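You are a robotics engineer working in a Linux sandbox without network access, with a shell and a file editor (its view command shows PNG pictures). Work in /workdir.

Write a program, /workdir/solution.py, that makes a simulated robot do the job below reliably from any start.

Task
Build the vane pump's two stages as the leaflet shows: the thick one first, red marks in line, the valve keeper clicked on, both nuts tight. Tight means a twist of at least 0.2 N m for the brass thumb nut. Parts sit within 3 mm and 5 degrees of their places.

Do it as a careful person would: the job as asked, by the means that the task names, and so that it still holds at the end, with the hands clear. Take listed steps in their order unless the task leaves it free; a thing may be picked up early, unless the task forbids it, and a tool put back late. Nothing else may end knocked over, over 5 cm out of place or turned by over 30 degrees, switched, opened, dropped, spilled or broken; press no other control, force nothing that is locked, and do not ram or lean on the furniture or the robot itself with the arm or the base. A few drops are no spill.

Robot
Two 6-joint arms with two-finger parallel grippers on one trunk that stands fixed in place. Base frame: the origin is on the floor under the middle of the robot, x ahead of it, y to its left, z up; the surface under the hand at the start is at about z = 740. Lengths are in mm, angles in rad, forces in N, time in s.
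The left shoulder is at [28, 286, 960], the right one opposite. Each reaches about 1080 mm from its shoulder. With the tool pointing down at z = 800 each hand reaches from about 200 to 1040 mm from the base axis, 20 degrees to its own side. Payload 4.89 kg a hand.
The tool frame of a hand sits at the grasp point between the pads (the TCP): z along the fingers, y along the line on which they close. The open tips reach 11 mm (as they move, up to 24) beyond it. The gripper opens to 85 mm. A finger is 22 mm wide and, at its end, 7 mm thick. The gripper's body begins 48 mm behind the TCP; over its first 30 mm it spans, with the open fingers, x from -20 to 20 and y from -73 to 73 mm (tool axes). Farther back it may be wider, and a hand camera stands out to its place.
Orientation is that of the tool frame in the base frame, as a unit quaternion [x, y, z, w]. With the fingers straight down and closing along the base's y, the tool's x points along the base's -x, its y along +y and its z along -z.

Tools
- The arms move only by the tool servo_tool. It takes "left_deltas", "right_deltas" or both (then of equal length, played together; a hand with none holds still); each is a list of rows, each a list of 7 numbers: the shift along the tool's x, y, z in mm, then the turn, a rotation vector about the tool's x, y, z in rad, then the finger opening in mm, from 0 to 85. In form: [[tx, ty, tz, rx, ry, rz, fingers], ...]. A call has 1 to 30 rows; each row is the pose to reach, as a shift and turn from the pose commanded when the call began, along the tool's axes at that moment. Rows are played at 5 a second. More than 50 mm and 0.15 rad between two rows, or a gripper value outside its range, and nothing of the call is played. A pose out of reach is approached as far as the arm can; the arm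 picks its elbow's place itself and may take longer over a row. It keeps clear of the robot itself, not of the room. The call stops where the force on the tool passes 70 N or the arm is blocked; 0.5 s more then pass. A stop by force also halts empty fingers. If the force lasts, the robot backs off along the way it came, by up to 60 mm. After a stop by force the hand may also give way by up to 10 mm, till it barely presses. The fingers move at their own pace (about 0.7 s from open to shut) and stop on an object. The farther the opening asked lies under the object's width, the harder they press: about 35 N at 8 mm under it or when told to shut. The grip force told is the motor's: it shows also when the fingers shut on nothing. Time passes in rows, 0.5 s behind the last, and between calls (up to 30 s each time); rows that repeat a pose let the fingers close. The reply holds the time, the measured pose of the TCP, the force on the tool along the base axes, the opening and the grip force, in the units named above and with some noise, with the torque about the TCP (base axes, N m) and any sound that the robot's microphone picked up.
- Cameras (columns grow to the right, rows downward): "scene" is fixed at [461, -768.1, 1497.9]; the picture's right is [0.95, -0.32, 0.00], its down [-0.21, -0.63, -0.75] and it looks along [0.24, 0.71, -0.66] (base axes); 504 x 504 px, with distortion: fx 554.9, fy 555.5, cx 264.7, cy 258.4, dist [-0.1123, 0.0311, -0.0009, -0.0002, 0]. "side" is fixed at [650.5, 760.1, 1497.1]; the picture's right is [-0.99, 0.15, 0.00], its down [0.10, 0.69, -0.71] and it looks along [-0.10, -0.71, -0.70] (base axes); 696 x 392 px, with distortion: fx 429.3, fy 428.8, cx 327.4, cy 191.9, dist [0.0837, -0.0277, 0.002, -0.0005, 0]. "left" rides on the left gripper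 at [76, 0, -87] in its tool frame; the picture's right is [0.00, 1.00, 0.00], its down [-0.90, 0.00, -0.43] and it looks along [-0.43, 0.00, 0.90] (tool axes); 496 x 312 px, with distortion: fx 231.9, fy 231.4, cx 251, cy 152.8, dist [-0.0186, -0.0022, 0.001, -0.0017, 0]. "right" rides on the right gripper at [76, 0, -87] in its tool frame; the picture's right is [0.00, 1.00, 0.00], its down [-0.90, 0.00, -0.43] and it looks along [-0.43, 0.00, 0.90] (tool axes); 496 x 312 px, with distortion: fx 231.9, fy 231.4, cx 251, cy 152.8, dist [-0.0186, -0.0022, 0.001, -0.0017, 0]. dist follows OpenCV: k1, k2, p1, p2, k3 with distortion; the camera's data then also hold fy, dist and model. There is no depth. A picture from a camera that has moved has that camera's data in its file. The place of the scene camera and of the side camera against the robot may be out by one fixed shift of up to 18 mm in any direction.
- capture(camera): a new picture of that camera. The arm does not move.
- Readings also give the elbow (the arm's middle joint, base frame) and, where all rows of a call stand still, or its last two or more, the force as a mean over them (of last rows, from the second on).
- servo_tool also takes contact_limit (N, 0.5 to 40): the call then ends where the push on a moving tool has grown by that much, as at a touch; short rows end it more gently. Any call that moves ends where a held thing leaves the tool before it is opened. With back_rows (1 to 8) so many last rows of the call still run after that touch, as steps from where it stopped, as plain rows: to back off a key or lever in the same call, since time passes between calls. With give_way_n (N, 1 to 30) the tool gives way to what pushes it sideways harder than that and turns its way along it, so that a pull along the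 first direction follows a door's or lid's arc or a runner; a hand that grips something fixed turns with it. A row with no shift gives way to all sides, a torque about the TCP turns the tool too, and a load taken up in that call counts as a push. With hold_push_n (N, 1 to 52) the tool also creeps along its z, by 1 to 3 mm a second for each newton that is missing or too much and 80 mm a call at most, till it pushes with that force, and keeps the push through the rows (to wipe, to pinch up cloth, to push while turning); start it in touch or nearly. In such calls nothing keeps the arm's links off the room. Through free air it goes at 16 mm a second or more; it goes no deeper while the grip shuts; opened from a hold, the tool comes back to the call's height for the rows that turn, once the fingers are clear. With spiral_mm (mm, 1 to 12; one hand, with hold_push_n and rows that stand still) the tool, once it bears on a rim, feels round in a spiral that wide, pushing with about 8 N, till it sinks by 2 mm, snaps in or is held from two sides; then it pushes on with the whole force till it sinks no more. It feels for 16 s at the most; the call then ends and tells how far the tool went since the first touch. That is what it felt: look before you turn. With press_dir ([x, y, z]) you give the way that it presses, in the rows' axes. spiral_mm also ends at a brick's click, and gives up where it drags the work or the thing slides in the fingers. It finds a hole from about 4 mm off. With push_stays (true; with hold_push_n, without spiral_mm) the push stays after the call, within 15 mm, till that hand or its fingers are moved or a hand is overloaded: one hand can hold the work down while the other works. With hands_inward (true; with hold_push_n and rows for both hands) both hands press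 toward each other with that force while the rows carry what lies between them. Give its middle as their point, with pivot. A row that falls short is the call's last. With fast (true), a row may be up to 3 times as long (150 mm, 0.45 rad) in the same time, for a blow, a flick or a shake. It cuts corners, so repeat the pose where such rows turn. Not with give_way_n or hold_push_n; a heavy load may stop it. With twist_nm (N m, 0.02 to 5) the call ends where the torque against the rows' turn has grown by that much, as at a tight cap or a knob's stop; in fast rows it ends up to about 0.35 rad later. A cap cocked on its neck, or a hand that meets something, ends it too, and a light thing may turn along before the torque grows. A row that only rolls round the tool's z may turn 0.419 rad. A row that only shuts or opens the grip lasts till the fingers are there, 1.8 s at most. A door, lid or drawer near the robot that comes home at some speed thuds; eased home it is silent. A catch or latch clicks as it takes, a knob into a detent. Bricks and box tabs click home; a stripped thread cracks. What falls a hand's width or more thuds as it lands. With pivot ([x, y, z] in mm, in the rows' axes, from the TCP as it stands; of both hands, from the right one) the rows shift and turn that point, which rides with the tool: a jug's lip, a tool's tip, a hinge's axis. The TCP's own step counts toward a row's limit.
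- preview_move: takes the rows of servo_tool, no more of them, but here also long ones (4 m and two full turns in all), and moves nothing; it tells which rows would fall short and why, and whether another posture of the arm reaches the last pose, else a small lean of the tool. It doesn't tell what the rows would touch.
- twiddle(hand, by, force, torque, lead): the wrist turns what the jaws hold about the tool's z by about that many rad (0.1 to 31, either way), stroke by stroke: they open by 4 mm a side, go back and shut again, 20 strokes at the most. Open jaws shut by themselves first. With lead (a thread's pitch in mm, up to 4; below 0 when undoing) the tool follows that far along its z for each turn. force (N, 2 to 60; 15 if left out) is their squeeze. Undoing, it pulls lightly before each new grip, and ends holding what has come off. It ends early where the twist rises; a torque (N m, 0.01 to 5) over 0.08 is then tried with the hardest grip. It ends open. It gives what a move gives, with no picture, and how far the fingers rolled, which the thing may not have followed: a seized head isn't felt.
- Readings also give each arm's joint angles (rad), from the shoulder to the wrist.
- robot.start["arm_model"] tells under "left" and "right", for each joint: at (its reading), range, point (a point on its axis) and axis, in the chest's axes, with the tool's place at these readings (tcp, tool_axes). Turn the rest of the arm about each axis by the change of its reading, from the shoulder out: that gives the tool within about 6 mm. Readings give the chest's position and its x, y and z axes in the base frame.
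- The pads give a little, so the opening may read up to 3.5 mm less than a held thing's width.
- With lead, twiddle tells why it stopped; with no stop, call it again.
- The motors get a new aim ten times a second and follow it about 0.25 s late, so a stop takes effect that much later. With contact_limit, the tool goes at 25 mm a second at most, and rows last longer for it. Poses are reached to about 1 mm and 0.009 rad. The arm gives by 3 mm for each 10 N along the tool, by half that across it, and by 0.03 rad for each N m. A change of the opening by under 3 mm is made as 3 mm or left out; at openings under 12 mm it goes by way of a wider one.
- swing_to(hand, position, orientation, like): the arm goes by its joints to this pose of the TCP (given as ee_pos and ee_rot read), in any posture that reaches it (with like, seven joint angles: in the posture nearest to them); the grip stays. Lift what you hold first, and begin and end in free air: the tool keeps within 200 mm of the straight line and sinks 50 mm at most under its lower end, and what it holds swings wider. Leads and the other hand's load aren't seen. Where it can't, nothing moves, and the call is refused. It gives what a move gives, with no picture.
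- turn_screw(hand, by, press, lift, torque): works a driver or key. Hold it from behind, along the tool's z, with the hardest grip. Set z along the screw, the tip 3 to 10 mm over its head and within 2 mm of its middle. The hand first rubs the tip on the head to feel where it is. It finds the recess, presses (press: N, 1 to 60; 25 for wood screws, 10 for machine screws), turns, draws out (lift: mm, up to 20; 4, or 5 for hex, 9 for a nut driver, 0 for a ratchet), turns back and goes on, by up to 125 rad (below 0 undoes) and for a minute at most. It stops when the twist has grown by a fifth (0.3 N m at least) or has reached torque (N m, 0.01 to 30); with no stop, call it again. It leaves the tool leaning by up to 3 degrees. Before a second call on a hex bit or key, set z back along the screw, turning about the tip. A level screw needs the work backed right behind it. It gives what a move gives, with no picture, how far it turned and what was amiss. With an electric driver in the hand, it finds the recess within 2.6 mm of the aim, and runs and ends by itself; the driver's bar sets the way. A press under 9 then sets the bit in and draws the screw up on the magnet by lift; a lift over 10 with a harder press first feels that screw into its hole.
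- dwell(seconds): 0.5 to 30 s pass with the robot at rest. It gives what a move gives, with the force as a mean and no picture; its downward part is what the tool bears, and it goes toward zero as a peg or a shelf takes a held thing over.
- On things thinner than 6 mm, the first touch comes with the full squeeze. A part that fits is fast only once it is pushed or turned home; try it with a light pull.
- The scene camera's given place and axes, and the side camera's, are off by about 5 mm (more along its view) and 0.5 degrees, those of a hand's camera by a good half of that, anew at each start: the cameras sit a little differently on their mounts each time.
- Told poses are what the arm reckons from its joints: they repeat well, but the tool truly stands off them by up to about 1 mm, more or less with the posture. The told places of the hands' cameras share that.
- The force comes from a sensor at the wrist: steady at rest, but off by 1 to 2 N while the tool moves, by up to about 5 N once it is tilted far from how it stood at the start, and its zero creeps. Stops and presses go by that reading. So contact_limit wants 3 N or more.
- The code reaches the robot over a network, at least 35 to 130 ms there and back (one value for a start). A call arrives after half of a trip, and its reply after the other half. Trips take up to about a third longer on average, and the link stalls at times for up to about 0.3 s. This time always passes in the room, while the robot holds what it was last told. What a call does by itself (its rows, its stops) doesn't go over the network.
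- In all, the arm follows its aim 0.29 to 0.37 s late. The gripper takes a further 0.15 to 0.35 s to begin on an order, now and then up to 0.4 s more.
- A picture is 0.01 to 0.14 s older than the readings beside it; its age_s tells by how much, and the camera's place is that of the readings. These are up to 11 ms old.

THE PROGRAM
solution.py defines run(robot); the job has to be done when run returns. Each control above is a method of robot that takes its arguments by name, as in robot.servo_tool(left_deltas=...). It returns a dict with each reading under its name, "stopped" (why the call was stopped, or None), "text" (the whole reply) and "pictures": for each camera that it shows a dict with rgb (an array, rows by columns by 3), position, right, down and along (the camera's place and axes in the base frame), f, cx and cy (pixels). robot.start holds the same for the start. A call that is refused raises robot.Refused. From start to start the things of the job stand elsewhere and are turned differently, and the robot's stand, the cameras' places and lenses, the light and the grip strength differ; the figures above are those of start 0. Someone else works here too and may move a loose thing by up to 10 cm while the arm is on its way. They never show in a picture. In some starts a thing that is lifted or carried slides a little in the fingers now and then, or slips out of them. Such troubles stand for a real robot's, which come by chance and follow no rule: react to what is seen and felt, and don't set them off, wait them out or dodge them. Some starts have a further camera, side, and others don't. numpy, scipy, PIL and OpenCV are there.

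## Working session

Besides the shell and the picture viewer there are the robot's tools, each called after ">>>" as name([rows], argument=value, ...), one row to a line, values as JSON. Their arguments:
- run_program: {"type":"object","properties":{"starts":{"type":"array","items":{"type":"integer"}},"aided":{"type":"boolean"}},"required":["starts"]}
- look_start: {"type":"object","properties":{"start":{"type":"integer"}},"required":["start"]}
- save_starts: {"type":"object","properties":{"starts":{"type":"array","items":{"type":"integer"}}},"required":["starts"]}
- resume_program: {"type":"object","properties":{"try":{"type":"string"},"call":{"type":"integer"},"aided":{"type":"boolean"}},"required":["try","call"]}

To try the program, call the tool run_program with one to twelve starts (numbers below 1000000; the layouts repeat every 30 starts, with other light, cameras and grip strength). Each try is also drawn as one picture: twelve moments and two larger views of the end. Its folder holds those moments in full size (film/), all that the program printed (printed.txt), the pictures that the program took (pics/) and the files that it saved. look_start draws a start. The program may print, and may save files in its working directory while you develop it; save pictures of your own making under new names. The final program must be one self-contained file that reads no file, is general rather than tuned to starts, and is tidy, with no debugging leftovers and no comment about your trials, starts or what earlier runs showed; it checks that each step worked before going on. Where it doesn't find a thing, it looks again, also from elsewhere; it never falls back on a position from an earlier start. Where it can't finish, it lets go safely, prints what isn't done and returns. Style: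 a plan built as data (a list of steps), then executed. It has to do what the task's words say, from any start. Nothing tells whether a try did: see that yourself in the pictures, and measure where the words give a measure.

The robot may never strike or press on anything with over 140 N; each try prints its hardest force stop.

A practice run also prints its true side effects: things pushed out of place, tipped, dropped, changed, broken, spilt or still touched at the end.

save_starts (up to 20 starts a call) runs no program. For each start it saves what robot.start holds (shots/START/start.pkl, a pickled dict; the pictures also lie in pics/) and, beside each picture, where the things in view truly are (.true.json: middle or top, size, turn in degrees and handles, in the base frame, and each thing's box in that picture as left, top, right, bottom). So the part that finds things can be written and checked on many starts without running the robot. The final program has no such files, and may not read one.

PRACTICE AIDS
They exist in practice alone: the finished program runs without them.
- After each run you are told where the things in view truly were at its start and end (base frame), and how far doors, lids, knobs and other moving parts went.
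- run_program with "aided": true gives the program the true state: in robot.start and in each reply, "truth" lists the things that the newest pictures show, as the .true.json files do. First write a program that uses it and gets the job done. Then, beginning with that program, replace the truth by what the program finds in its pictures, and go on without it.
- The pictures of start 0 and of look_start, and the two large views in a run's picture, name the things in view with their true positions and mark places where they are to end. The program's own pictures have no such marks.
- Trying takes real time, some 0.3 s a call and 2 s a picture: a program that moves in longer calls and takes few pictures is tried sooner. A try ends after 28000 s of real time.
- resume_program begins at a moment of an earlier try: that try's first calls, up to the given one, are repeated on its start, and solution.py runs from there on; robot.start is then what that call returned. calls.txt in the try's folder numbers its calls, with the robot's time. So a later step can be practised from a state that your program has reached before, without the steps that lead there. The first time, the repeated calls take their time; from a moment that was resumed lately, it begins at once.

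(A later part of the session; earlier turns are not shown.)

```bash
cd /workdir; cat src/30_parts.py src/35_search.py
```

```text
# ---------------------------------------------------------------- the pump and its parts
# The pump's frame lies on the table under the housing: x toward the inlet port, the red marks at -y.

STUD, STUD_TOP, SHAFT_Y, SHAFT_TOP, PIN_Y, PORT_X, BED_TOP = 36.0, 138.0, 3.5, 91.0, -17.0, 82.0, 10.0


class Colour(NamedTuple):
    """A hue and its spread in degrees with its least strength; or, with no hue, a grey."""
    hue: float = None
    spread: float = 0.0
    strength: float = 0.0
    darkest: float = 0.0
    brightest: float = 9.0


GREY, BLACK, WHITE = Colour(), Colour(brightest=0.7), Colour(darkest=1.4)
RED, BROWN, BRASS = Colour(3, 7, 0.5), Colour(18, 7, 0.35), Colour(47, 12, 0.35)
GREEN, TEAL, BLUE = Colour(138, 14, 0.25), Colour(190, 18, 0.13), Colour(215, 14, 0.4)


class Kind(NamedTuple):
    """A sort of thing: its looks, the turn after which it looks the same, the heights it may stand at
    and the turns about x and y by which it may have fallen over."""
    name: str
    shape: Shape
    colour: Colour
    period: float = 0.0
    floors: tuple = (0,)
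    falls: tuple = ()
    marked: bool = False

    @property
    def alike(self):
        """The turns about its axis after which it looks the same from above."""
        return [turn(yaw * Z) for yaw in np.arange(0, 6.2, self.period or np.pi / 6)]

    @property
    def turns(self):
        """Those of them that make no difference to the pump."""
        return self.alike[:1] if self.marked else self.alike

    @property
    def reversible(self):
        """Whether it is the same either way up."""
        return all(abs(about_x) < 2.5 for about_x, _ in self.falls)


ON_SIDE, ON_OTHER_SIDE, ON_EDGE, UPSIDE_DOWN = (np.pi / 2, 0), (-np.pi / 2, 0), (0, np.pi / 2), (np.pi, 0)


def toppled(*angles):
    """The falls of a round part whose ends differ."""
    return *((sign * angle, 0) for angle in angles for sign in (1, -1)), UPSIDE_DOWN


def plate(height, hole, *more):
    return Shape((Solid(46, 29, 16, 0, height), *more),
                 (disc(3.7, 0, height, STUD), disc(3.7, 0, height, -STUD), hole))


def rotor(height):
    return Shape((disc(17.9, 0, height),), (Solid(4, 5.5, 3.2, 0, height),),
                 (block(7.8, 20, -3, 3, 0, height), block(-20, -7.8, -3, 3, 0, height)))


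def ring(radius, bore, height, *more):
    return Shape((disc(radius, max([0] + [solid.z1 for solid in more]), height), *more), (disc(bore, 0, height),))


PUMP = Kind("pump base", Shape(
    (Solid(120, 55, 1, BED_TOP - 0.1, BED_TOP, 15), Solid(50, 29, 16, BED_TOP, 28), disc(14, BED_TOP, 30, PORT_X),
     block(50, 70, -8, 8, BED_TOP, 24.5),
     disc(2.9, 28, STUD_TOP, STUD), disc(2.9, 28, STUD_TOP, -STUD), Solid(3.5, 5, 2.5, 28, SHAFT_TOP, 0, SHAFT_Y)),
    (disc(9, BED_TOP, 30, PORT_X), block(-55, 55, -50.2, -35.8, BED_TOP, BED_TOP + 0.3))), TEAL, 2 * np.pi)
MARGIN = Kind("leaflet's lower margin", Shape((block(-210, 210, -5, 5, 0, 3),)), WHITE, np.pi)
LEAFLET = Shape((block(-225, 225, -4, 8, 0, 300),))
NEXT_WORKPLACE = Shape((block(495, 645, -135, -85, 0, 20), block(509, 631, -121, -99, 20, 72),
                        block(488, 680, 21, 92, 0, 45), block(610, 700, 170, 300, 0, 150)))
VANE_BLOCK = Kind("vane block", Shape((block(-85, 85, -25, 25, 0, 14),),
                                      tuple(block(x - 7, x + 7, -3.5, 3.5, 8, 14) for x in (-60, -20, 20, 60))), GREY, np.pi)
BAFFLE_REST = Shape((block(-40, 40, -25, 25, 0, 3), *(block(x - 3.5, x + 3.5, -25, 25, 3, 14) for x in (-24, 24))))

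THICK_STATOR = Kind("thick stator", plate(26, disc(22, 0, 26)), GREY, np.pi, falls=(ON_SIDE,), marked=True)
THIN_STATOR = Kind("thin stator", plate(18, disc(22, 0, 18)), GREY, np.pi, falls=(ON_SIDE,), marked=True)
MIDDLE_PLATE = Kind("middle plate", plate(10, disc(6.25, 0, 10, 0, SHAFT_Y)), BLACK, 2 * np.pi,
                    falls=(ON_SIDE, ON_OTHER_SIDE))
END_PLATE = Kind("end plate", plate(12, disc(6.25, 0, 12, 0, SHAFT_Y), disc(2.5, 12, 30, 0, PIN_Y)), GREY, 2 * np.pi,
                 falls=((-2.75, 0), ON_SIDE, ON_OTHER_SIDE))
BAFFLE = Kind("oil baffle", Shape((Solid(49, 22, 8, 0, 4),), (disc(3.7, 0, 4, STUD), disc(3.7, 0, 4, -STUD))),
              BLUE, np.pi, (14, 0))
THICK_ROTOR = Kind("thick rotor", rotor(25.6), GREY, np.pi, falls=(ON_SIDE, ON_EDGE))
THIN_ROTOR = Kind("thin rotor", rotor(17.6), GREY, np.pi, falls=(ON_SIDE, ON_EDGE))
LONG_VANE = Kind("long vane", Shape((block(-6, 6, -2.5, 2.5, 0, 25),)), BROWN, np.pi, (8, 0), (ON_SIDE, ON_EDGE))
SHORT_VANE = Kind("short vane", Shape((block(-6, 6, -2.5, 2.5, 0, 17),)), BROWN, np.pi, falls=(ON_SIDE, ON_EDGE))
VALVE = Kind("exhaust valve", ring(6, 3, 11, disc(9.5, 0, 2.5)), GREEN, falls=toppled(1.94))
KEEPER = Kind("valve keeper", Shape((disc(6.9, 0, 10.6), disc(5.6, 10.6, 12)), (disc(3, 0, 0.1),)), RED, falls=toppled(np.pi / 2))
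SLEEVE = Kind("spacer sleeve", ring(7, 3.8, 26), GREY, falls=(ON_SIDE,))
NUT = Kind("thumb nut", ring(12.8, 3.1, 16, disc(6.5, 0, 5)), BRASS, falls=toppled(0.66, np.pi / 2))
STRAINER = Kind("inlet strainer", ring(11, 6.7, 30, disc(8, 0, 20)), BRASS, falls=toppled(1.43))
KINDS = (THICK_STATOR, THIN_STATOR, MIDDLE_PLATE, END_PLATE, BAFFLE, THICK_ROTOR, THIN_ROTOR,
         LONG_VANE, SHORT_VANE, VALVE, KEEPER, SLEEVE, NUT, STRAINER)


# ---------------------------------------------------------------- searching the table

def likeness(tint, colour):
    """From 0 to 1, how well tints suit a colour: a hue in degrees with its least strength, or a grey."""
    strength = norm(tint[..., :2], axis=-1)
    if colour.hue is None:
        plain = (2 - strength / 0.14).clip(0, 1)
        return plain * (1 - np.maximum(colour.darkest - tint[..., 2], tint[..., 2] - colour.brightest) / 0.3).clip(0, 1)
    off = abs(wrap(np.arctan2(tint[..., 1], tint[..., 0]) - np.radians(colour.hue)))
    return (strength / colour.strength * 1.5 - 0.5).clip(0, 1) * (2 - off / np.radians(colour.spread)).clip(0, 1)


def from_above(views, grid, colour):
    """The views laid onto a level grid of points: two layers for the edges' run and one for the colour."""
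    total, weight = np.zeros((*grid.shape[:2], 3), np.float32), np.full(grid.shape[:2], 1e-9, np.float32)
    for view in views:
        coarse = grid[::8, ::8]
        shown = np.argwhere(view.inside(view.project(coarse)) & (norm(coarse - view.eye, axis=2) < 1.8 * (view.eye[2] - TABLE)))
        if len(shown) == 0:
            continue
        patch = tuple(slice(max(0, 8 * low - 8), 8 * high + 8) for low, high in zip(shown.min(0), shown.max(0)))
        pixels = view.project(grid[patch]).astype(np.float32)
        by_x, by_y = np.gradient(pixels.view(np.complex64)[..., 0])
        straight, mirrored = (by_x - 1j * by_y).conj(), -(by_x + 1j * by_y)
        trust = sample(view.open_sight, pixels) * abs((by_x.conj() * by_y).imag)
        run = np.ascontiguousarray(sample(view.grain_of_edges, pixels)).view(np.complex64)[..., 0]
        laid = straight ** 2 * run + 2 * straight * mirrored * abs(run) + mirrored ** 2 * run.conj()
        laid *= abs(run) / (abs(laid) + 1e-9)
        total[patch] += np.dstack([laid.real, laid.imag, sample(likeness(view.tint, colour), pixels)]) * trust[..., None]
        weight[patch] += trust
    return cv2.GaussianBlur(total / weight[..., None], (0, 0), 0.7)


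@cache
def stencil(kind, yaw, step):
    """What from_above shows of a part's top face."""
    shape, half = kind.shape, int(kind.shape.radius / step) + 5
    layers = np.zeros((2 * half + 1, 2 * half + 1, 3), np.float32)
    rims = [rim for rim in shape.rims if abs(rim[0].z1 - shape.solids[0].z1) < 1]
    axes = turn(yaw * Z)[:2, :2]
    points, outward = (np.vstack([rim[k] for rim in rims]) @ axes.T for k in (1, 2))
    angle = 2 * np.arctan2(outward[:, 1], outward[:, 0])
    cells = np.round(points / step).astype(int) + half
    np.add.at(layers, tuple(cells.T), np.c_[-np.cos(angle), -np.sin(angle), 0 * angle] / len(angle))
    grid = np.dstack(np.mgrid[-half:half + 1, -half:half + 1]) * step @ axes
    face, around = shape.on_top(grid), abs(shape.solids[0].across(grid) - 3.5 * step) < step
    layers[..., 2] = 0.4 * (face / face.sum() - around / around.sum() * 0.5 * (kind.colour.hue is not None))
    return layers


def search(views, kind, floor, middle, span, count=40):
    """The likeliest places of a part on a level floor, within span of the middle."""
    radius = kind.shape.radius
    step = float(np.clip(radius / 25, 1.2, 4))
    margin = stencil(kind, 0.0, step).shape[0] // 2
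    axes = [centre + step * np.arange(-int(wide / step) - margin, int(wide / step) + margin + 1)
            for centre, wide in zip(middle, np.broadcast_to(span, 2))]
    grid = np.stack(np.meshgrid(*axes, floor + kind.shape.solids[0].z1, indexing="ij"), -1)[:, :, 0]
    layers = from_above(views, grid, kind.colour)
    yaws = np.linspace(0, kind.period, int(kind.period * radius / step / 1.7) + 1, endpoint=False)
    best = best_yaw = -1
    for yaw in yaws:
        score = cv2.matchTemplate(layers, stencil(kind, yaw, step), cv2.TM_CCORR)
        best, best_yaw = np.maximum(best, score), np.where(score > best, yaw, best_yaw)
    peaks = np.argwhere(best == ndimage.maximum_filter(best, int(min(radius, 20) / step) * 2 + 1))
    peaks = peaks[np.argsort(-best[tuple(peaks.T)])[:count]]
    return [Body(kind.shape, placed(*grid[row + margin, column + margin, :2], floor, best_yaw[row, column]))
            for row, column in peaks]


@dataclass(eq=False)
class Part:
    """A loose part as it was seen, and how sure that is."""
    kind: Kind
    body: Body
    merit: float


def redness(view, body):
    """How much redder than the rest of that wall a stator is where its mark belongs."""
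    wall = body.shape.solids[0]
    points = carry(body.pose, [[(x, -wall.b, share * wall.z1) for share in (0.3, 0.5, 0.7)] for x in range(-12, 13)])
    red = sample(view.tint, view.project(points))[..., 0].mean(1)
    return red[8:-8].max() - np.median(red)


def judge(views, kind, body, others, free=ON_TABLE, reaches=(3, 2, 1.5, 1.5), most=4):
    """Fits a guess to the nearest views that show it."""
    shown = [(view, view.sees(body.face, others)) for view in views]
    shown = sorted((pair for pair in shown if pair[1].mean() > 0.6), key=lambda pair: norm(pair[0].eye - body.middle))[:most]
    if not shown:
        return Part(kind, body, 0.0)
    views = [view for view, _ in shown]
    body = refine(views, body, free, others, reaches)
    colour = np.mean([likeness(sample(view.tint, view.project(body.face[seen])), kind.colour).mean() for view, seen in shown])
    return Part(kind, body, match(views, body, others) * min(1, colour / 0.7))


@cache
def rests(kind):
    """Each pose in which a part may lie on a floor at the origin, with the outline to search for."""
    found = [(np.eye(4), kind)]
    for fall in kind.falls:
        skin = carry(turn((*fall, 0)), kind.shape.skin)
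        rest = shift(*-(skin.min(0) + np.ptp(skin, axis=0) * (0.5, 0.5, 0))) @ turn((*fall, 0))
        level = np.ptp(skin[:, 2]) * (0.65 if kind.shape.round and fall != UPSIDE_DOWN else 1)
        outlines = []
        for solid in kind.shape.solids:
            skin = carry(rest, wall(solid))[:, :2]
            half = np.ptp(skin, axis=0) / 2
            corner = np.clip(solid.r * abs(rest[2, 2]), 0.5, half.min())
            outlines.append(Solid(*half, corner, 0, level - 0.1 * len(outlines), *(skin.min(0) + half)))
        narrow = np.where(abs(rest[:2, 2]) > 0.5, 1, 0.4)
        stripes = [outlines[0]._replace(a=outlines[0].a * narrow[0], b=outlines[0].b * narrow[1], r=0.5)]
        looks = Shape(tuple(outlines), tuple(stripes * bool(kind.shape.round and abs(rest[2, 2]) < 0.5)))
        found.append((rest, Kind(kind.name, looks, kind.colour, np.pi)))
    return found


def guesses(views, kind, decks, middle, span, fallen=True):
    """Runs of likely poses, the best first: one for each way that the part may lie and each floor."""
    overhang = 0.6 * kind.shape.radius * fallen
    for rest, looks in rests(kind)[:None if fallen else 1]:
        for floor, deck in [(TABLE + floor, None) for floor in looks.floors] + [(deck.deck, deck) for deck in decks]:
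            low, high = np.subtract(middle[:2], span), np.add(middle[:2], span)
            if deck:
                low = np.maximum(low, deck.skin[:, :2].min(0) - overhang)
                high = np.minimum(high, deck.skin[:, :2].max(0) + overhang)
            if (low < high).all():
                yield [Body(kind.shape, body.pose @ rest) for body in search(views, looks, floor, (low + high) / 2, (high - low) / 2)
                       if not deck or deck.beside(body.middle) < overhang]


def core(body):
    return 0.55 * body.middle + 0.45 * body.skin


def buried(body, others):
    """Whether a body's core would lie inside or under one of the others."""
    points = core(body)
    return any(other.distance(points) < 40 and other.hides(points, body.middle + 1000 * Z).mean() > 0.25 for other in others)


def overlap(first, second):
    """Whether a body would lie inside or under another one, or round it."""
    return buried(first, [second]) or (buried(second, [first]) and first.distance(core(second)) < 0)


def take_stock(views, kinds, decks, others, middle, span, fallen=False, taken=(), least=0.25):
    """The loose parts within span of the middle, where no room is taken. The big ones claim theirs first."""
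    stock = []

    def free(body):
        return not (any(overlap(body, other) for other in (*taken, *(part.body for part in stock))) or buried(body, others))

    for smallest, biggest in ((40, 100), (15, 40), (0, 15)):
        seen = [judge(views, kind, body, others) for kind in kinds if smallest < kind.shape.radius <= biggest
                for bodies in guesses(views, kind, decks, middle, span, fallen)
                for body in itertools.islice(filter(free, bodies), 6)]
        for part in sorted(seen, key=lambda part: -part.merit):
            if part.merit > least and free(part.body):
                stock.append(part)
    return stock


def cover(view, kind, body):
    """How well a body's silhouette and the patch of its colour there cover each other, from 0 to 1."""
    middle, mask = view.project(body.middle), np.zeros((96, 96), np.uint8)
    zoom = 33 / max(abs(view.project(body.skin) - middle).max(), 1)
    for solid in body.shape.solids:
        pixels = (view.project(carry(body.pose, wall(solid))) - middle) * zoom + 48
        cv2.fillConvexPoly(mask, cv2.convexHull(pixels.round().astype(np.int32)), 1)
    pixels = (np.dstack(np.mgrid[:96, :96][::-1]) - 48) / zoom + middle
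    patch, sight = likeness(sample(view.tint, pixels), kind.colour), sample(view.open_sight, pixels)
    return (np.minimum(patch, mask) * sight).sum() / ((np.maximum(patch, mask) * sight).sum() + 1)


def identify(views, part, handicaps, decks, others):
    """The best reading of what lies at a part's place, and its lead over any quite different one.

    Each kind that it may be has its handicap, and level poses go before leaning ones.
    """
    scores = {}

    def consider(kind, body, twist=np.zeros(6), free=ON_TABLE):
        body = Body(body.shape, nudged(body.pose, twist, body.middle))
        seen = judge(views, kind, body, others, free, (5, 4, 3, 2, 1.5, 1.5), len(views))
        covered = np.mean([cover(view, kind, seen.body) for view in views]) if views and kind.colour.hue else 0
        scores[seen] = seen.merit + 1.5 * covered - handicaps[kind] - 0.06 * (free is ANY_WAY) - buried(seen.body, others)

    def leading(count):
        return sorted(scores, key=scores.get, reverse=True)[:count]

    def differs(seen):
        along = seen.body.pose[:3, 2] @ best.body.pose[:3, 2]
        return seen.kind != best.kind or (abs(along) if best.kind.reversible else along) < 0.8

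    consider(part.kind, part.body)
    for kind in handicaps:
        for bodies in guesses(views, kind, decks, part.body.middle, 20):
            for body in itertools.islice((body for body in bodies[:3] if not buried(body, others)), 2):
                for yaw in np.arange(6 if abs(body.pose[2, 2]) < 0.9 else 1) * np.pi / 6:
                    consider(kind, body, np.r_[0, 0, 0, yaw * Z])
    for seen, twist in itertools.product(leading(4), freedom((5 * X, -5 * X, 5 * Y, -5 * Y)).T):
        consider(seen.kind, seen.body, twist)
    for seen in leading(5):
        consider(seen.kind, seen.body, free=ANY_WAY)
    for seen, rise in itertools.product(leading(2), (-6, 0, 6)):
        consider(seen.kind, Body(seen.kind.shape, raised(seen.body.pose, rise)), free=ANY_WAY)
    best, = leading(1)
    return best, scores[best] - max((scores[seen] for seen in scores if differs(seen)), default=0)
```

```bash
cd /workdir; cat src/40_hand.py src/50_plan.py; sed -n 1,290p src/60_job.py
```

```text
# ---------------------------------------------------------------- the arms

CAMERA = shift(76.3, 0, -87.3) @ turn(-0.445 * Y) @ turn(np.pi / 2 * Z)


class Posture(NamedTuple):
    """The way from shoulder to wrist, the arm's heading, the last joint's angle and the places of the wrist's joints."""
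    stretch: float
    heading: float
    roll: float
    joints: np.ndarray


class Slipped(Exception):
    """The part has left the fingers."""


class Hand:
    """One arm with its gripper and its camera."""

    def __init__(self, robot, side):
        self.robot, self.side = robot, side
        self.sign = 1 if side == "left" else -1
        self.root = np.add(robot.start["chest position"], robot.start["arm_model"][side]["point"][0])
        self.mount, self.frame = np.eye(4), np.eye(4)
        self.held = None
        self.read(robot.start)
        self.asked = min(self.opening, 85.0)
        self.rest = shift(350, 450 * self.sign, 1050) @ DOWN

    def read(self, reply, aim=None):
        """Takes in a reply. The pose aimed at is finer than the reading, as long as the two agree."""
        side = self.side
        self.pose = shift(*reply[f"{side}_ee_pos"])
        self.pose[:3, :3] = Rotation.from_quat(reply[f"{side}_ee_rot"]).as_matrix()
        self.pose = self.frame @ self.pose
        if aim is not None and np.less(apart(aim, self.pose), (2, 0.015)).all():
            self.pose = aim
        self.opening = reply[f"{side}_grip_width"]
        if self.held and self.opening < self.asked + 2:
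            self.held = None
            raise Slipped
        return reply

    @property
    def place(self):
        return self.pose[:3, 3]

    def posture(self, pose):
        """What a tool pose asks of the arm."""
        wrist = carry(pose, -242 * Z) - self.root
        heading = np.arctan2(wrist[1], wrist[0]) + self.sign * np.arcsin(min(1, 133.5 / norm(wrist[:2])))
        across = np.array([-np.sin(heading), np.cos(heading), 0])
        outward = unit(np.cross(pose[:3, 2], across))
        knuckle = wrist - 100 * outward
        forearm = knuckle - across * (wrist @ across)
        roll = np.arctan2(np.cross(outward, pose[:3, 0]) @ pose[:3, 2], -outward @ pose[:3, 0])
        return Posture(norm(forearm), heading, roll, self.root + [wrist, knuckle, forearm])

    def reaches(self, pose):
        posture = self.posture(pose)
        return 230 < posture.stretch < 802 and abs(posture.roll) < 2.85 and posture.joints[:, 2].min() > TABLE + 100

    def play(self, poses, opening=None, **options):
        """One servo call through the given poses."""
        self.asked = self.asked if opening is None else float(np.clip(opening, 0, 85))
        steps = [inv(self.pose) @ pose for pose in poses]
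        rows = [[*step[:3, 3].tolist(), *turn_of(step).tolist(), self.asked] for step in steps]
        reply = self.robot.servo_tool(**{f"{self.side}_deltas": rows}, **options)
        return self.read(reply, None if reply["stopped"] or "hold_push_n" in options else poses[-1])

    def line(self, start, goal, stride):
        """Poses along a straight line; the tool turns the way that keeps the last joint in its range."""
        before, after = self.posture(start), self.posture(goal)
        swing = after.heading + after.roll - before.heading - before.roll
        rest = turn_of(inv(turn(swing * Z) @ start) @ goal)
        way = goal[:3, 3] - start[:3, 3]
        count = int(max(norm(way) / stride, (abs(swing) + norm(rest)) / 0.135)) + 1
        poses = []
        for share in np.arange(1, count + 1) / count:
            pose = turn(share * swing * Z) @ start @ turn(share * rest)
            pose[:3, 3] = start[:3, 3] + share * way
            poses.append(pose)
        return poses

    def move(self, *goals, opening=None, stride=40.0, rest=1, **options):
        """Goes through the goals in straight lines. Tells why it stopped short, or None."""
        poses = [self.pose]
        for goal in goals:
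            poses += self.line(poses[-1], goal, stride)
        poses = poses[1:] + poses[-1:] * rest
        while poses:
            poses[:1] = self.line(self.pose, poses[0], 45)
            turned = np.cumsum([norm(turn_of(inv(a) @ b)) for a, b in zip([self.pose] + poses, poses)])
            count = min(30, (turned < 2.4).sum())
            stopped = self.play(poses[:count], opening, **options)["stopped"]
            if stopped or np.greater(apart(self.pose, poses[count - 1]), (6, 0.05)).any():
                return stopped or "fell short"
            poses = poses[count:]
        return None

    def grip(self, opening):
        self.play([self.pose] * 3, opening)

    def look(self):
        view = View(self, self.robot.capture(camera=self.side)["pictures"][self.side])
        self.pose = view.tool
        return view


# ---------------------------------------------------------------- the plan

class Grip(NamedTuple):
    """How a part is held: its width between the pads and the tips' place over its foot."""
    width: float
    tips: float
    aside: float = 0.0
    lean: float = 0.0


GRIPS = {
    THICK_STATOR: Grip(58, 15), THIN_STATOR: Grip(58, 6), MIDDLE_PLATE: Grip(58, 2), END_PLATE: Grip(58, 2),
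    THICK_ROTOR: Grip(35.5, 17), THIN_ROTOR: Grip(35.5, 9),
    LONG_VANE: Grip(5, 17, 3.2, -0.035), SHORT_VANE: Grip(5, 9, 3.2, -0.035),
    VALVE: Grip(12, 4), KEEPER: Grip(14, 3), SLEEVE: Grip(14, 12), BAFFLE: Grip(44, -0.5),
    NUT: Grip(25.5, 5), STRAINER: Grip(22, 23),
}


class Step(NamedTuple):
    """A part, its seat in the pump's frame, the height where it meets its guide, and what finishes it.

    The hand brings it to short mm over the seat. It rests there, or, in a stator's bore, slides the rest.
    """
    kind: Kind
    seat: tuple
    entry: float
    short: float = 0.0
    finish: str = None


PLAN = [
    Step(THICK_STATOR, (0, 0, 28), STUD_TOP),
    Step(THICK_ROTOR, (0, SHAFT_Y, 28), SHAFT_TOP, 10.5),
    Step(LONG_VANE, (14.3, SHAFT_Y, 28), 54, 11),
    Step(LONG_VANE, (-14.3, SHAFT_Y, 28), 54, 11),
    Step(MIDDLE_PLATE, (0, 0, 54), STUD_TOP),
    Step(THIN_STATOR, (0, 0, 64), STUD_TOP),
    Step(THIN_ROTOR, (0, SHAFT_Y, 64), SHAFT_TOP, 10.5),
    Step(SHORT_VANE, (14.3, SHAFT_Y, 64), 82, 11),
    Step(SHORT_VANE, (-14.3, SHAFT_Y, 64), 82, 11),
    Step(END_PLATE, (0, 0, 82), STUD_TOP),
    Step(VALVE, (0, PIN_Y, 94), 112),
    Step(KEEPER, (0, PIN_Y, 105), 112, 2, "click"),
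    Step(SLEEVE, (STUD, 0, 94), STUD_TOP),
    Step(SLEEVE, (-STUD, 0, 94), STUD_TOP),
    Step(BAFFLE, (0, 0, 120), STUD_TOP),
    Step(NUT, (STUD, 0, 124), STUD_TOP, 6, "tighten"),
    Step(NUT, (-STUD, 0, 124), STUD_TOP, 6, "tighten"),
    Step(STRAINER, (PORT_X, 0, 10), 30),
]
TIGHT, FIRM, PITCH = 0.3, 0.4, 1.0


# ---------------------------------------------------------------- getting about

class Stuck(Exception):
    """The work can't go on."""


class Bench:
    """The two hands, what is known to stand on the table, and the ways round it."""

    def __init__(self, robot):
        self.robot = robot
        self.hands = [Hand(robot, side) for side in ("left", "right")]
        self.busy = self.hands[0]
        self.pump = self.leaflet = None
        self.holders, self.fitted, self.stock = [], [], []

    @property
    def fixtures(self):
        if not self.pump:
            return []
        return [self.pump, self.leaflet, Body(NEXT_WORKPLACE, self.pump.pose), *self.holders, *self.fitted]

    def wanted(self, kind):
        """How many parts of a kind are still to be fitted."""
        return sum(step.kind == kind for step in PLAN[len(self.fitted):])

    def obstacles(self, but=None):
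        return self.fixtures + [part.body for part in self.stock if part is not but]

    @property
    def decks(self):
        """The level faces on which a part may come to lie, each as a body of its own."""
        stack = [body for body in self.fitted if body.shape.radius > 40]
        loose = [part.body for part in self.stock if part.kind.shape.radius > 40 and part.body.pose[2, 2] > 0.99]
        return [Body(Shape((solid,)), body.pose) for body in (self.pump, *self.holders, *stack[-1:], *loose)
                for solid in body.shape.solids if min(solid.a, solid.b) > 7]

    def hands_for(self, place):
        """Both hands, first the one on whose side of the pump a place lies; near the middle, the one at work."""
        return self.hands if place[1] + 40 * self.busy.sign > self.pump.pose[1, 3] else self.hands[::-1]

    def clearance(self, hand, pose):
        """The tool's height at which the hand and its load pass over the loose parts and the studs."""
        shapes = (gripper(round(hand.opening)), hand.held) if hand.held else (gripper(85), jaws(0))
        points = carry(pose, np.vstack([shape.skin for shape in shapes]))
        over_pump = norm(points[:, :2] - self.pump.pose[:2, 3], axis=1) < 90 if self.pump else True
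        return pose[2, 3] + (TABLE + np.where(over_pump, STUD_TOP + 12, 48 if hand.held else 88) - points[:, 2]).max()

    def hop(self, hand, corners):
        """Poses through the corners, raised as far as what lies under them asks."""
        poses = corners[:1] + [pose for a, b in zip(corners, corners[1:]) for pose in hand.line(a, b, 35)]
        needs = np.array([self.clearance(hand, pose) for pose in poses])
        needs = np.maximum(needs[:-1], needs[1:])
        needs[0], needs[-1] = max(needs[0], corners[0][2, 3]), max(needs[-1], corners[-1][2, 3])
        heights = np.minimum(np.maximum.accumulate(needs), np.maximum.accumulate(needs[::-1])[::-1])
        way = [corners[0]]
        for start, end, height in zip(poses, poses[1:], heights):
            way += [at_height(start, height)] * int(abs(height - way[-1][2, 3]) > 6) + [at_height(end, height)]
        return way[1:]

    def route(self, hand, goal):
        """Up, across and down; with a detour where the leaflet is in the way or the arm can't follow."""
        detours = [[]]
        for back in (0, 80, -80, 160, 260):
            corners = [shift(-back) @ plumb(pose) for pose in (hand.pose, goal)]
            detours += [corners[:1], corners[1:], corners]

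        def room(way):
            if any(not 230 < hand.posture(pose).stretch < 812 for pose in way[:-1]):
                return -1
            return min([15] + [Body(gripper(85), pose).gap([self.leaflet], 15) for pose in way[1:-1] if self.leaflet])

        ways, rooms = [], []
        for detour in detours:
            ways.append(self.hop(hand, [hand.pose, *detour, goal]))
            rooms.append(room(ways[-1]))
            if rooms[-1] >= 15:
                break
        return ways[np.argmax(rooms)] + [goal]

    def park(self, hand):
        if apart(hand.pose, hand.rest)[0] > 20:
            hand.move(*self.route(hand, hand.rest))

    def travel(self, hand, goal, opening=None):
        """Brings a hand to a pose in free air, with the other one out of the way. Tells whether it got there."""
        self.park(next(other for other in self.hands if other is not hand))
        self.busy = hand
        for _ in range(2):
            low = self.clearance(hand, hand.pose) - hand.place[2]
            if opening is not None and abs(opening - hand.opening) > 3 and low > 0:
                hand.move(raised(hand.pose, low), rest=0)
            if not hand.move(*self.route(hand, goal), opening=opening, rest=2):
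                break
            hand.move(raised(hand.pose, 40))
        return np.less(apart(hand.pose, goal), (4, 0.04)).all()

    def can_stand(self, hand, pose):
        return hand.reaches(pose) and Body(gripper(85), pose).gap(self.fixtures, 12) >= 12

    def look_from(self, hand, pose):
        self.travel(hand, pose, 85)
        return hand.look()

    def can_see(self, hand, pose, points):
        hidden = [body.hides(points + Z, carry(pose, CAMERA[:3, 3])) for body in self.fixtures]
        return np.any(hidden, axis=0).mean() < 0.25 and self.can_stand(hand, pose)


# ---------------------------------------------------------------- finding things

SEEN, SURE = 0.27, 0.35
HIGH_STANDS = [placed(0, 0, height, yaw) @ shift(*offset) @ DOWN for height in (90, 150) for yaw in (0, 0.8, -0.8, 1.6, -1.6)
               for offset in ((0, 65), (0, -65), (55, 0), (-70, 0))]
LOW_STANDS = [placed(0, 0, height, yaw) @ shift(80 - height) @ turn(-0.6 * Y) @ DOWN for height in (55, 90)
              for yaw in (-2.3, -0.8, 0.8, 2.3, 1.6, 0, -1.6)]


class Lookout(Bench):
    """Finds the pump and the loose parts."""

    def __init__(self, robot):
        super().__init__(robot)
        self.overview, self.blanks = [], []

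    def find_pump(self):
        views = [View(hand, self.robot.start["pictures"][hand.side]) for hand in self.hands]
        for hand, x, y in ((None, 0, 0), *((hand, x, 120 * hand.sign) for x in (560, 700) for hand in self.hands)):
            if hand:
                views = [self.look_from(hand, shift(x, y, 1070) @ DOWN)]
            fits = [(match([view], body), body) for guess in search(views, PUMP, TABLE, (650, 0), (350, 450), 2)
                    for view in views for body in [refine([view], guess, reaches=(5, 4, 3, 2, 1.5))]]
            merit, pump = max(fits, key=lambda fit: fit[0])
            if merit > 0.33:
                self.pump = pump
                return self.find_leaflet(views)
        raise Stuck("the pump's base was not found")

    def find_leaflet(self, views):
        margin = search(views, MARGIN, TABLE, carry(self.pump.pose, 200 * Y)[:2], (100, 200), 1)[0].pose
        if margin[:3, 1] @ self.pump.pose[:3, 1] < 0:
            margin = margin @ turn(np.pi * Z)
        self.leaflet = Body(LEAFLET, margin @ shift(0, -5) @ turn(-0.49 * X))

    def calibrate(self, hand, first):
        """Learns the camera's mount from the pump's base, and makes the arms agree on where that is."""
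        x, y = self.pump.pose[:2, 3]
        views = [self.look_from(hand, placed(x, y, TABLE + 175, yaw) @ turn(lean * Y) @ DOWN)
                 for yaw, lean in ((0, 0), (0, 0.45), (0, -0.6), (np.pi / 2, 0), (-np.pi / 2, 0))]
        seen = refine(views, self.pump, freedom((5 * X, 5 * Y, Z), (0.1 * Z,)),
                      reaches=(10, 8, 6, 4, 3, 2, 1.5, 1.5, 1.2), calibrate=True)
        if match(views, seen) < 0.4:
            raise Stuck(f"the {hand.side} camera does not show the pump's base well")
        if first:
            self.pump = Body(seen.shape, at_height(seen.pose, TABLE))
        hand.frame = self.pump.pose @ inv(seen.pose)
        hand.pose = views[-1].tool

    def survey(self, hand, ahead):
        """Views from a grid over the hand's side of the table; where the hand can't stand, from farther back."""
        x, y = self.pump.pose[:2, 3]
        rows, views = np.arange(x + ahead, 360, -140), []
        for index, aside in enumerate((110, 300) if hand.sign > 0 else (-60, -240, -420)):
            for row in rows[::-(-1) ** index]:
                poses = (shift(row - back, y + aside, TABLE + 195) @ DOWN for back in (0, 30, 60))
                pose = next((pose for pose in poses if self.can_stand(hand, pose)), None)
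                views += [] if pose is None else [self.look_from(hand, pose)]
        return views

    def get_ready(self):
        """Finds the pump, the leaflet, the loose parts and their holders."""
        self.find_pump()
        views = self.overview
        for hand in self.hands[::-1]:
            self.calibrate(hand, first=not views)
            views += self.survey(hand, 80)
        self.find_leaflet(views)
        middle, span = self.pump.pose[:2, 3] + (10, -50), (320, 540)
        self.holders = [part.body for part in take_stock(views, [VANE_BLOCK], [], self.fixtures, middle, span)[:1]]
        self.stock = take_stock(views, KINDS, self.decks[:1], self.fixtures, middle, span)
        self.holders += [Body(BAFFLE_REST, at_height(part.body.pose, TABLE)) for part in self.stock
                         if part.kind == BAFFLE and part.body.pose[2, 3] > TABLE + 12]
        log("holders", [b.pose[:3, 3] for b in self.holders], len(self.stock))

    def seek(self, kind, afresh=False):
        """Searches the table for parts of a kind, however they lie, and adds them to the stock.

        It looks for what has changed since the overview; or afresh, from other places, and no finding rules a place out.
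        """
        self.robot.note("everywhere", name=kind.name, afresh=afresh)
        if afresh:
            views = [view for hand in self.hands for view in self.survey(hand, 150)]
            self.blanks, taken = [], []
        else:
            earlier = self.overview[::1 if self.busy is self.overview[0].hand else -1]
            views = [self.look_from(view.hand, view.tool) for view in earlier]
            for view, before in zip(views, earlier):
                view.forget(before)
            taken = [part.body for part in self.stock if part.merit > SURE]
        for view in views:
            view.overlook([self.pump, *self.fitted])
        middle = self.pump.pose[:2, 3] + (-50, -50)
        seen = take_stock(views, [kind], self.decks, self.fixtures, middle, (380, 600), True, taken, 0.25 if afresh else 0.12)
        seen = [part for part in seen if all(norm(part.body.middle - blank) > 10 for blank in self.blanks)][:4]
        log("seek", afresh, [(part.body.middle, round(part.merit, 2), tilt_of(part.body)) for part in seen], truth_all(kind))
        self.stock += seen

    def look_at(self, body, count, stands=HIGH_STANDS, known=()):
        """Views of a body from different sides, as many as can be had."""
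        views, points = [], body.face
        place = np.array([*body.middle[:2], points[:, 2].mean()])
        for hand, stand in itertools.product(self.hands_for(place), stands):
            pose = shift(*place) @ stand
            sight = unit(carry(pose, CAMERA[:3, 3]) - place)
            if all(norm(sight - unit(view.eye - place)) > 0.35 for view in views) and self.can_see(hand, pose, points):
                views.append(self.look_from(hand, pose))
                views[-1].overlook(known)
                if len(views) == count:
                    break
        return views

    def handicaps(self, part):
        """The kinds that a part may be. One whose parts are all known to be elsewhere is least likely."""
        handicaps = {part.kind: 0}
        for kind in KINDS:
            wanted = self.wanted(kind)
            known = sum(other.kind == kind and other.merit > SURE and not overlap(part.body, other.body) for other in self.stock)
            if wanted and kind.colour == part.kind.colour and 0.7 < kind.shape.radius / part.kind.shape.radius < 1.4:
                handicaps.setdefault(kind, 0.05 if known < wanted else 0.2)
        return handicaps

    def inspect(self, part):
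        """Puts what really lies at a part's place into the stock in its stead. Returns it if it is of that kind."""
        self.stock = [other for other in self.stock if other is not part]
        self.robot.note("inspect", name=part.kind.name, pose=part.body.pose)
        handicaps, known = self.handicaps(part), [self.pump, *self.fitted]
        views = self.look_at(part.body, 3, HIGH_STANDS, known)
        seen, lead = identify(views, part, handicaps, self.decks, self.fixtures)
        log("inspect", seen.kind.name, round(seen.merit, 2), tilt_of(seen.body), seen.body.middle, "lead", round(lead, 2), truth_of(None, seen.kind, seen.body))
        if seen.merit > 0.15 and lead < 0.1 and seen.kind.shape.radius < 40:
            self.robot.note("closer", name=part.kind.name, pose=seen.body.pose)
            views += self.look_at(seen.body, 4, LOW_STANDS, known)
            seen, lead = identify(views, seen, handicaps, self.decks, self.fixtures)
            log("inspect", seen.kind.name, round(seen.merit, 2), tilt_of(seen.body), seen.body.middle, "closer", len(views) - 3, round(lead, 2), truth_of(None, seen.kind, seen.body))
        if seen.merit > SEEN:
            self.stock = [other for other in self.stock if other.kind.colour != seen.kind.colour
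                          or other.kind not in handicaps or not overlap(seen.body, other.body)] + [seen]
            if seen.kind == part.kind:
                return seen
        self.blanks.append(part.body.middle)
        return None

    def find(self, kind):
        """A loose part of a kind, seen from close by. Where none is left, the table is searched."""
        for attempt in range(3):
            if attempt:
                self.seek(kind, afresh=attempt > 1)
            while parts := [part for part in self.stock if part.kind == kind]:
                if seen := self.inspect(max(parts, key=lambda part: part.merit)):
                    self.stock = [part for part in self.stock if part.kind != kind or part.merit > SEEN]
                    return seen
        raise Stuck(f"no {kind.name} was found")

    def read_mark(self, part):
        """Turns a stator's frame so that its red mark lies at -y. Tells whether that is sure."""
        plain = []
        for side in sorted((part.body.pose @ spin for spin in part.kind.alike), key=lambda side: -side[0, 1]):
            level, wall = placed(*side[:3, 3], yaw_of(side)), carry(side, [(x, -29.5, 9) for x in (-12, 0, 12)])
            stands = ((hand, level @ placed(0, -out, height, np.pi / 2 + yaw) @ DOWN) for hand in self.hands_for(side[:3, 3])
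                      for out, height in ((70, 110), (40, 90), (110, 190)) for yaw in (0, 0.5, -0.5))
            stand = next((stand for stand in stands if self.can_see(*stand, wall)), None)
            if stand is None:
                continue
            view = self.look_from(*stand)
            seen = judge([view], part.kind, Body(part.kind.shape, side), self.fixtures)
            log("mark", round(seen.merit, 2), round(redness(view, seen.body), 2))
            if seen.merit < 0.3:
                return False
            if redness(view, seen.body) > 0.25:
                part.body = Body(part.kind.shape, side)
                return True
            plain.append(side)
        if len(plain) == 1:
            part.body = Body(part.kind.shape, plain[0] @ turn(np.pi * Z))
        return len(plain) == 1


# ---------------------------------------------------------------- choosing a grip
```

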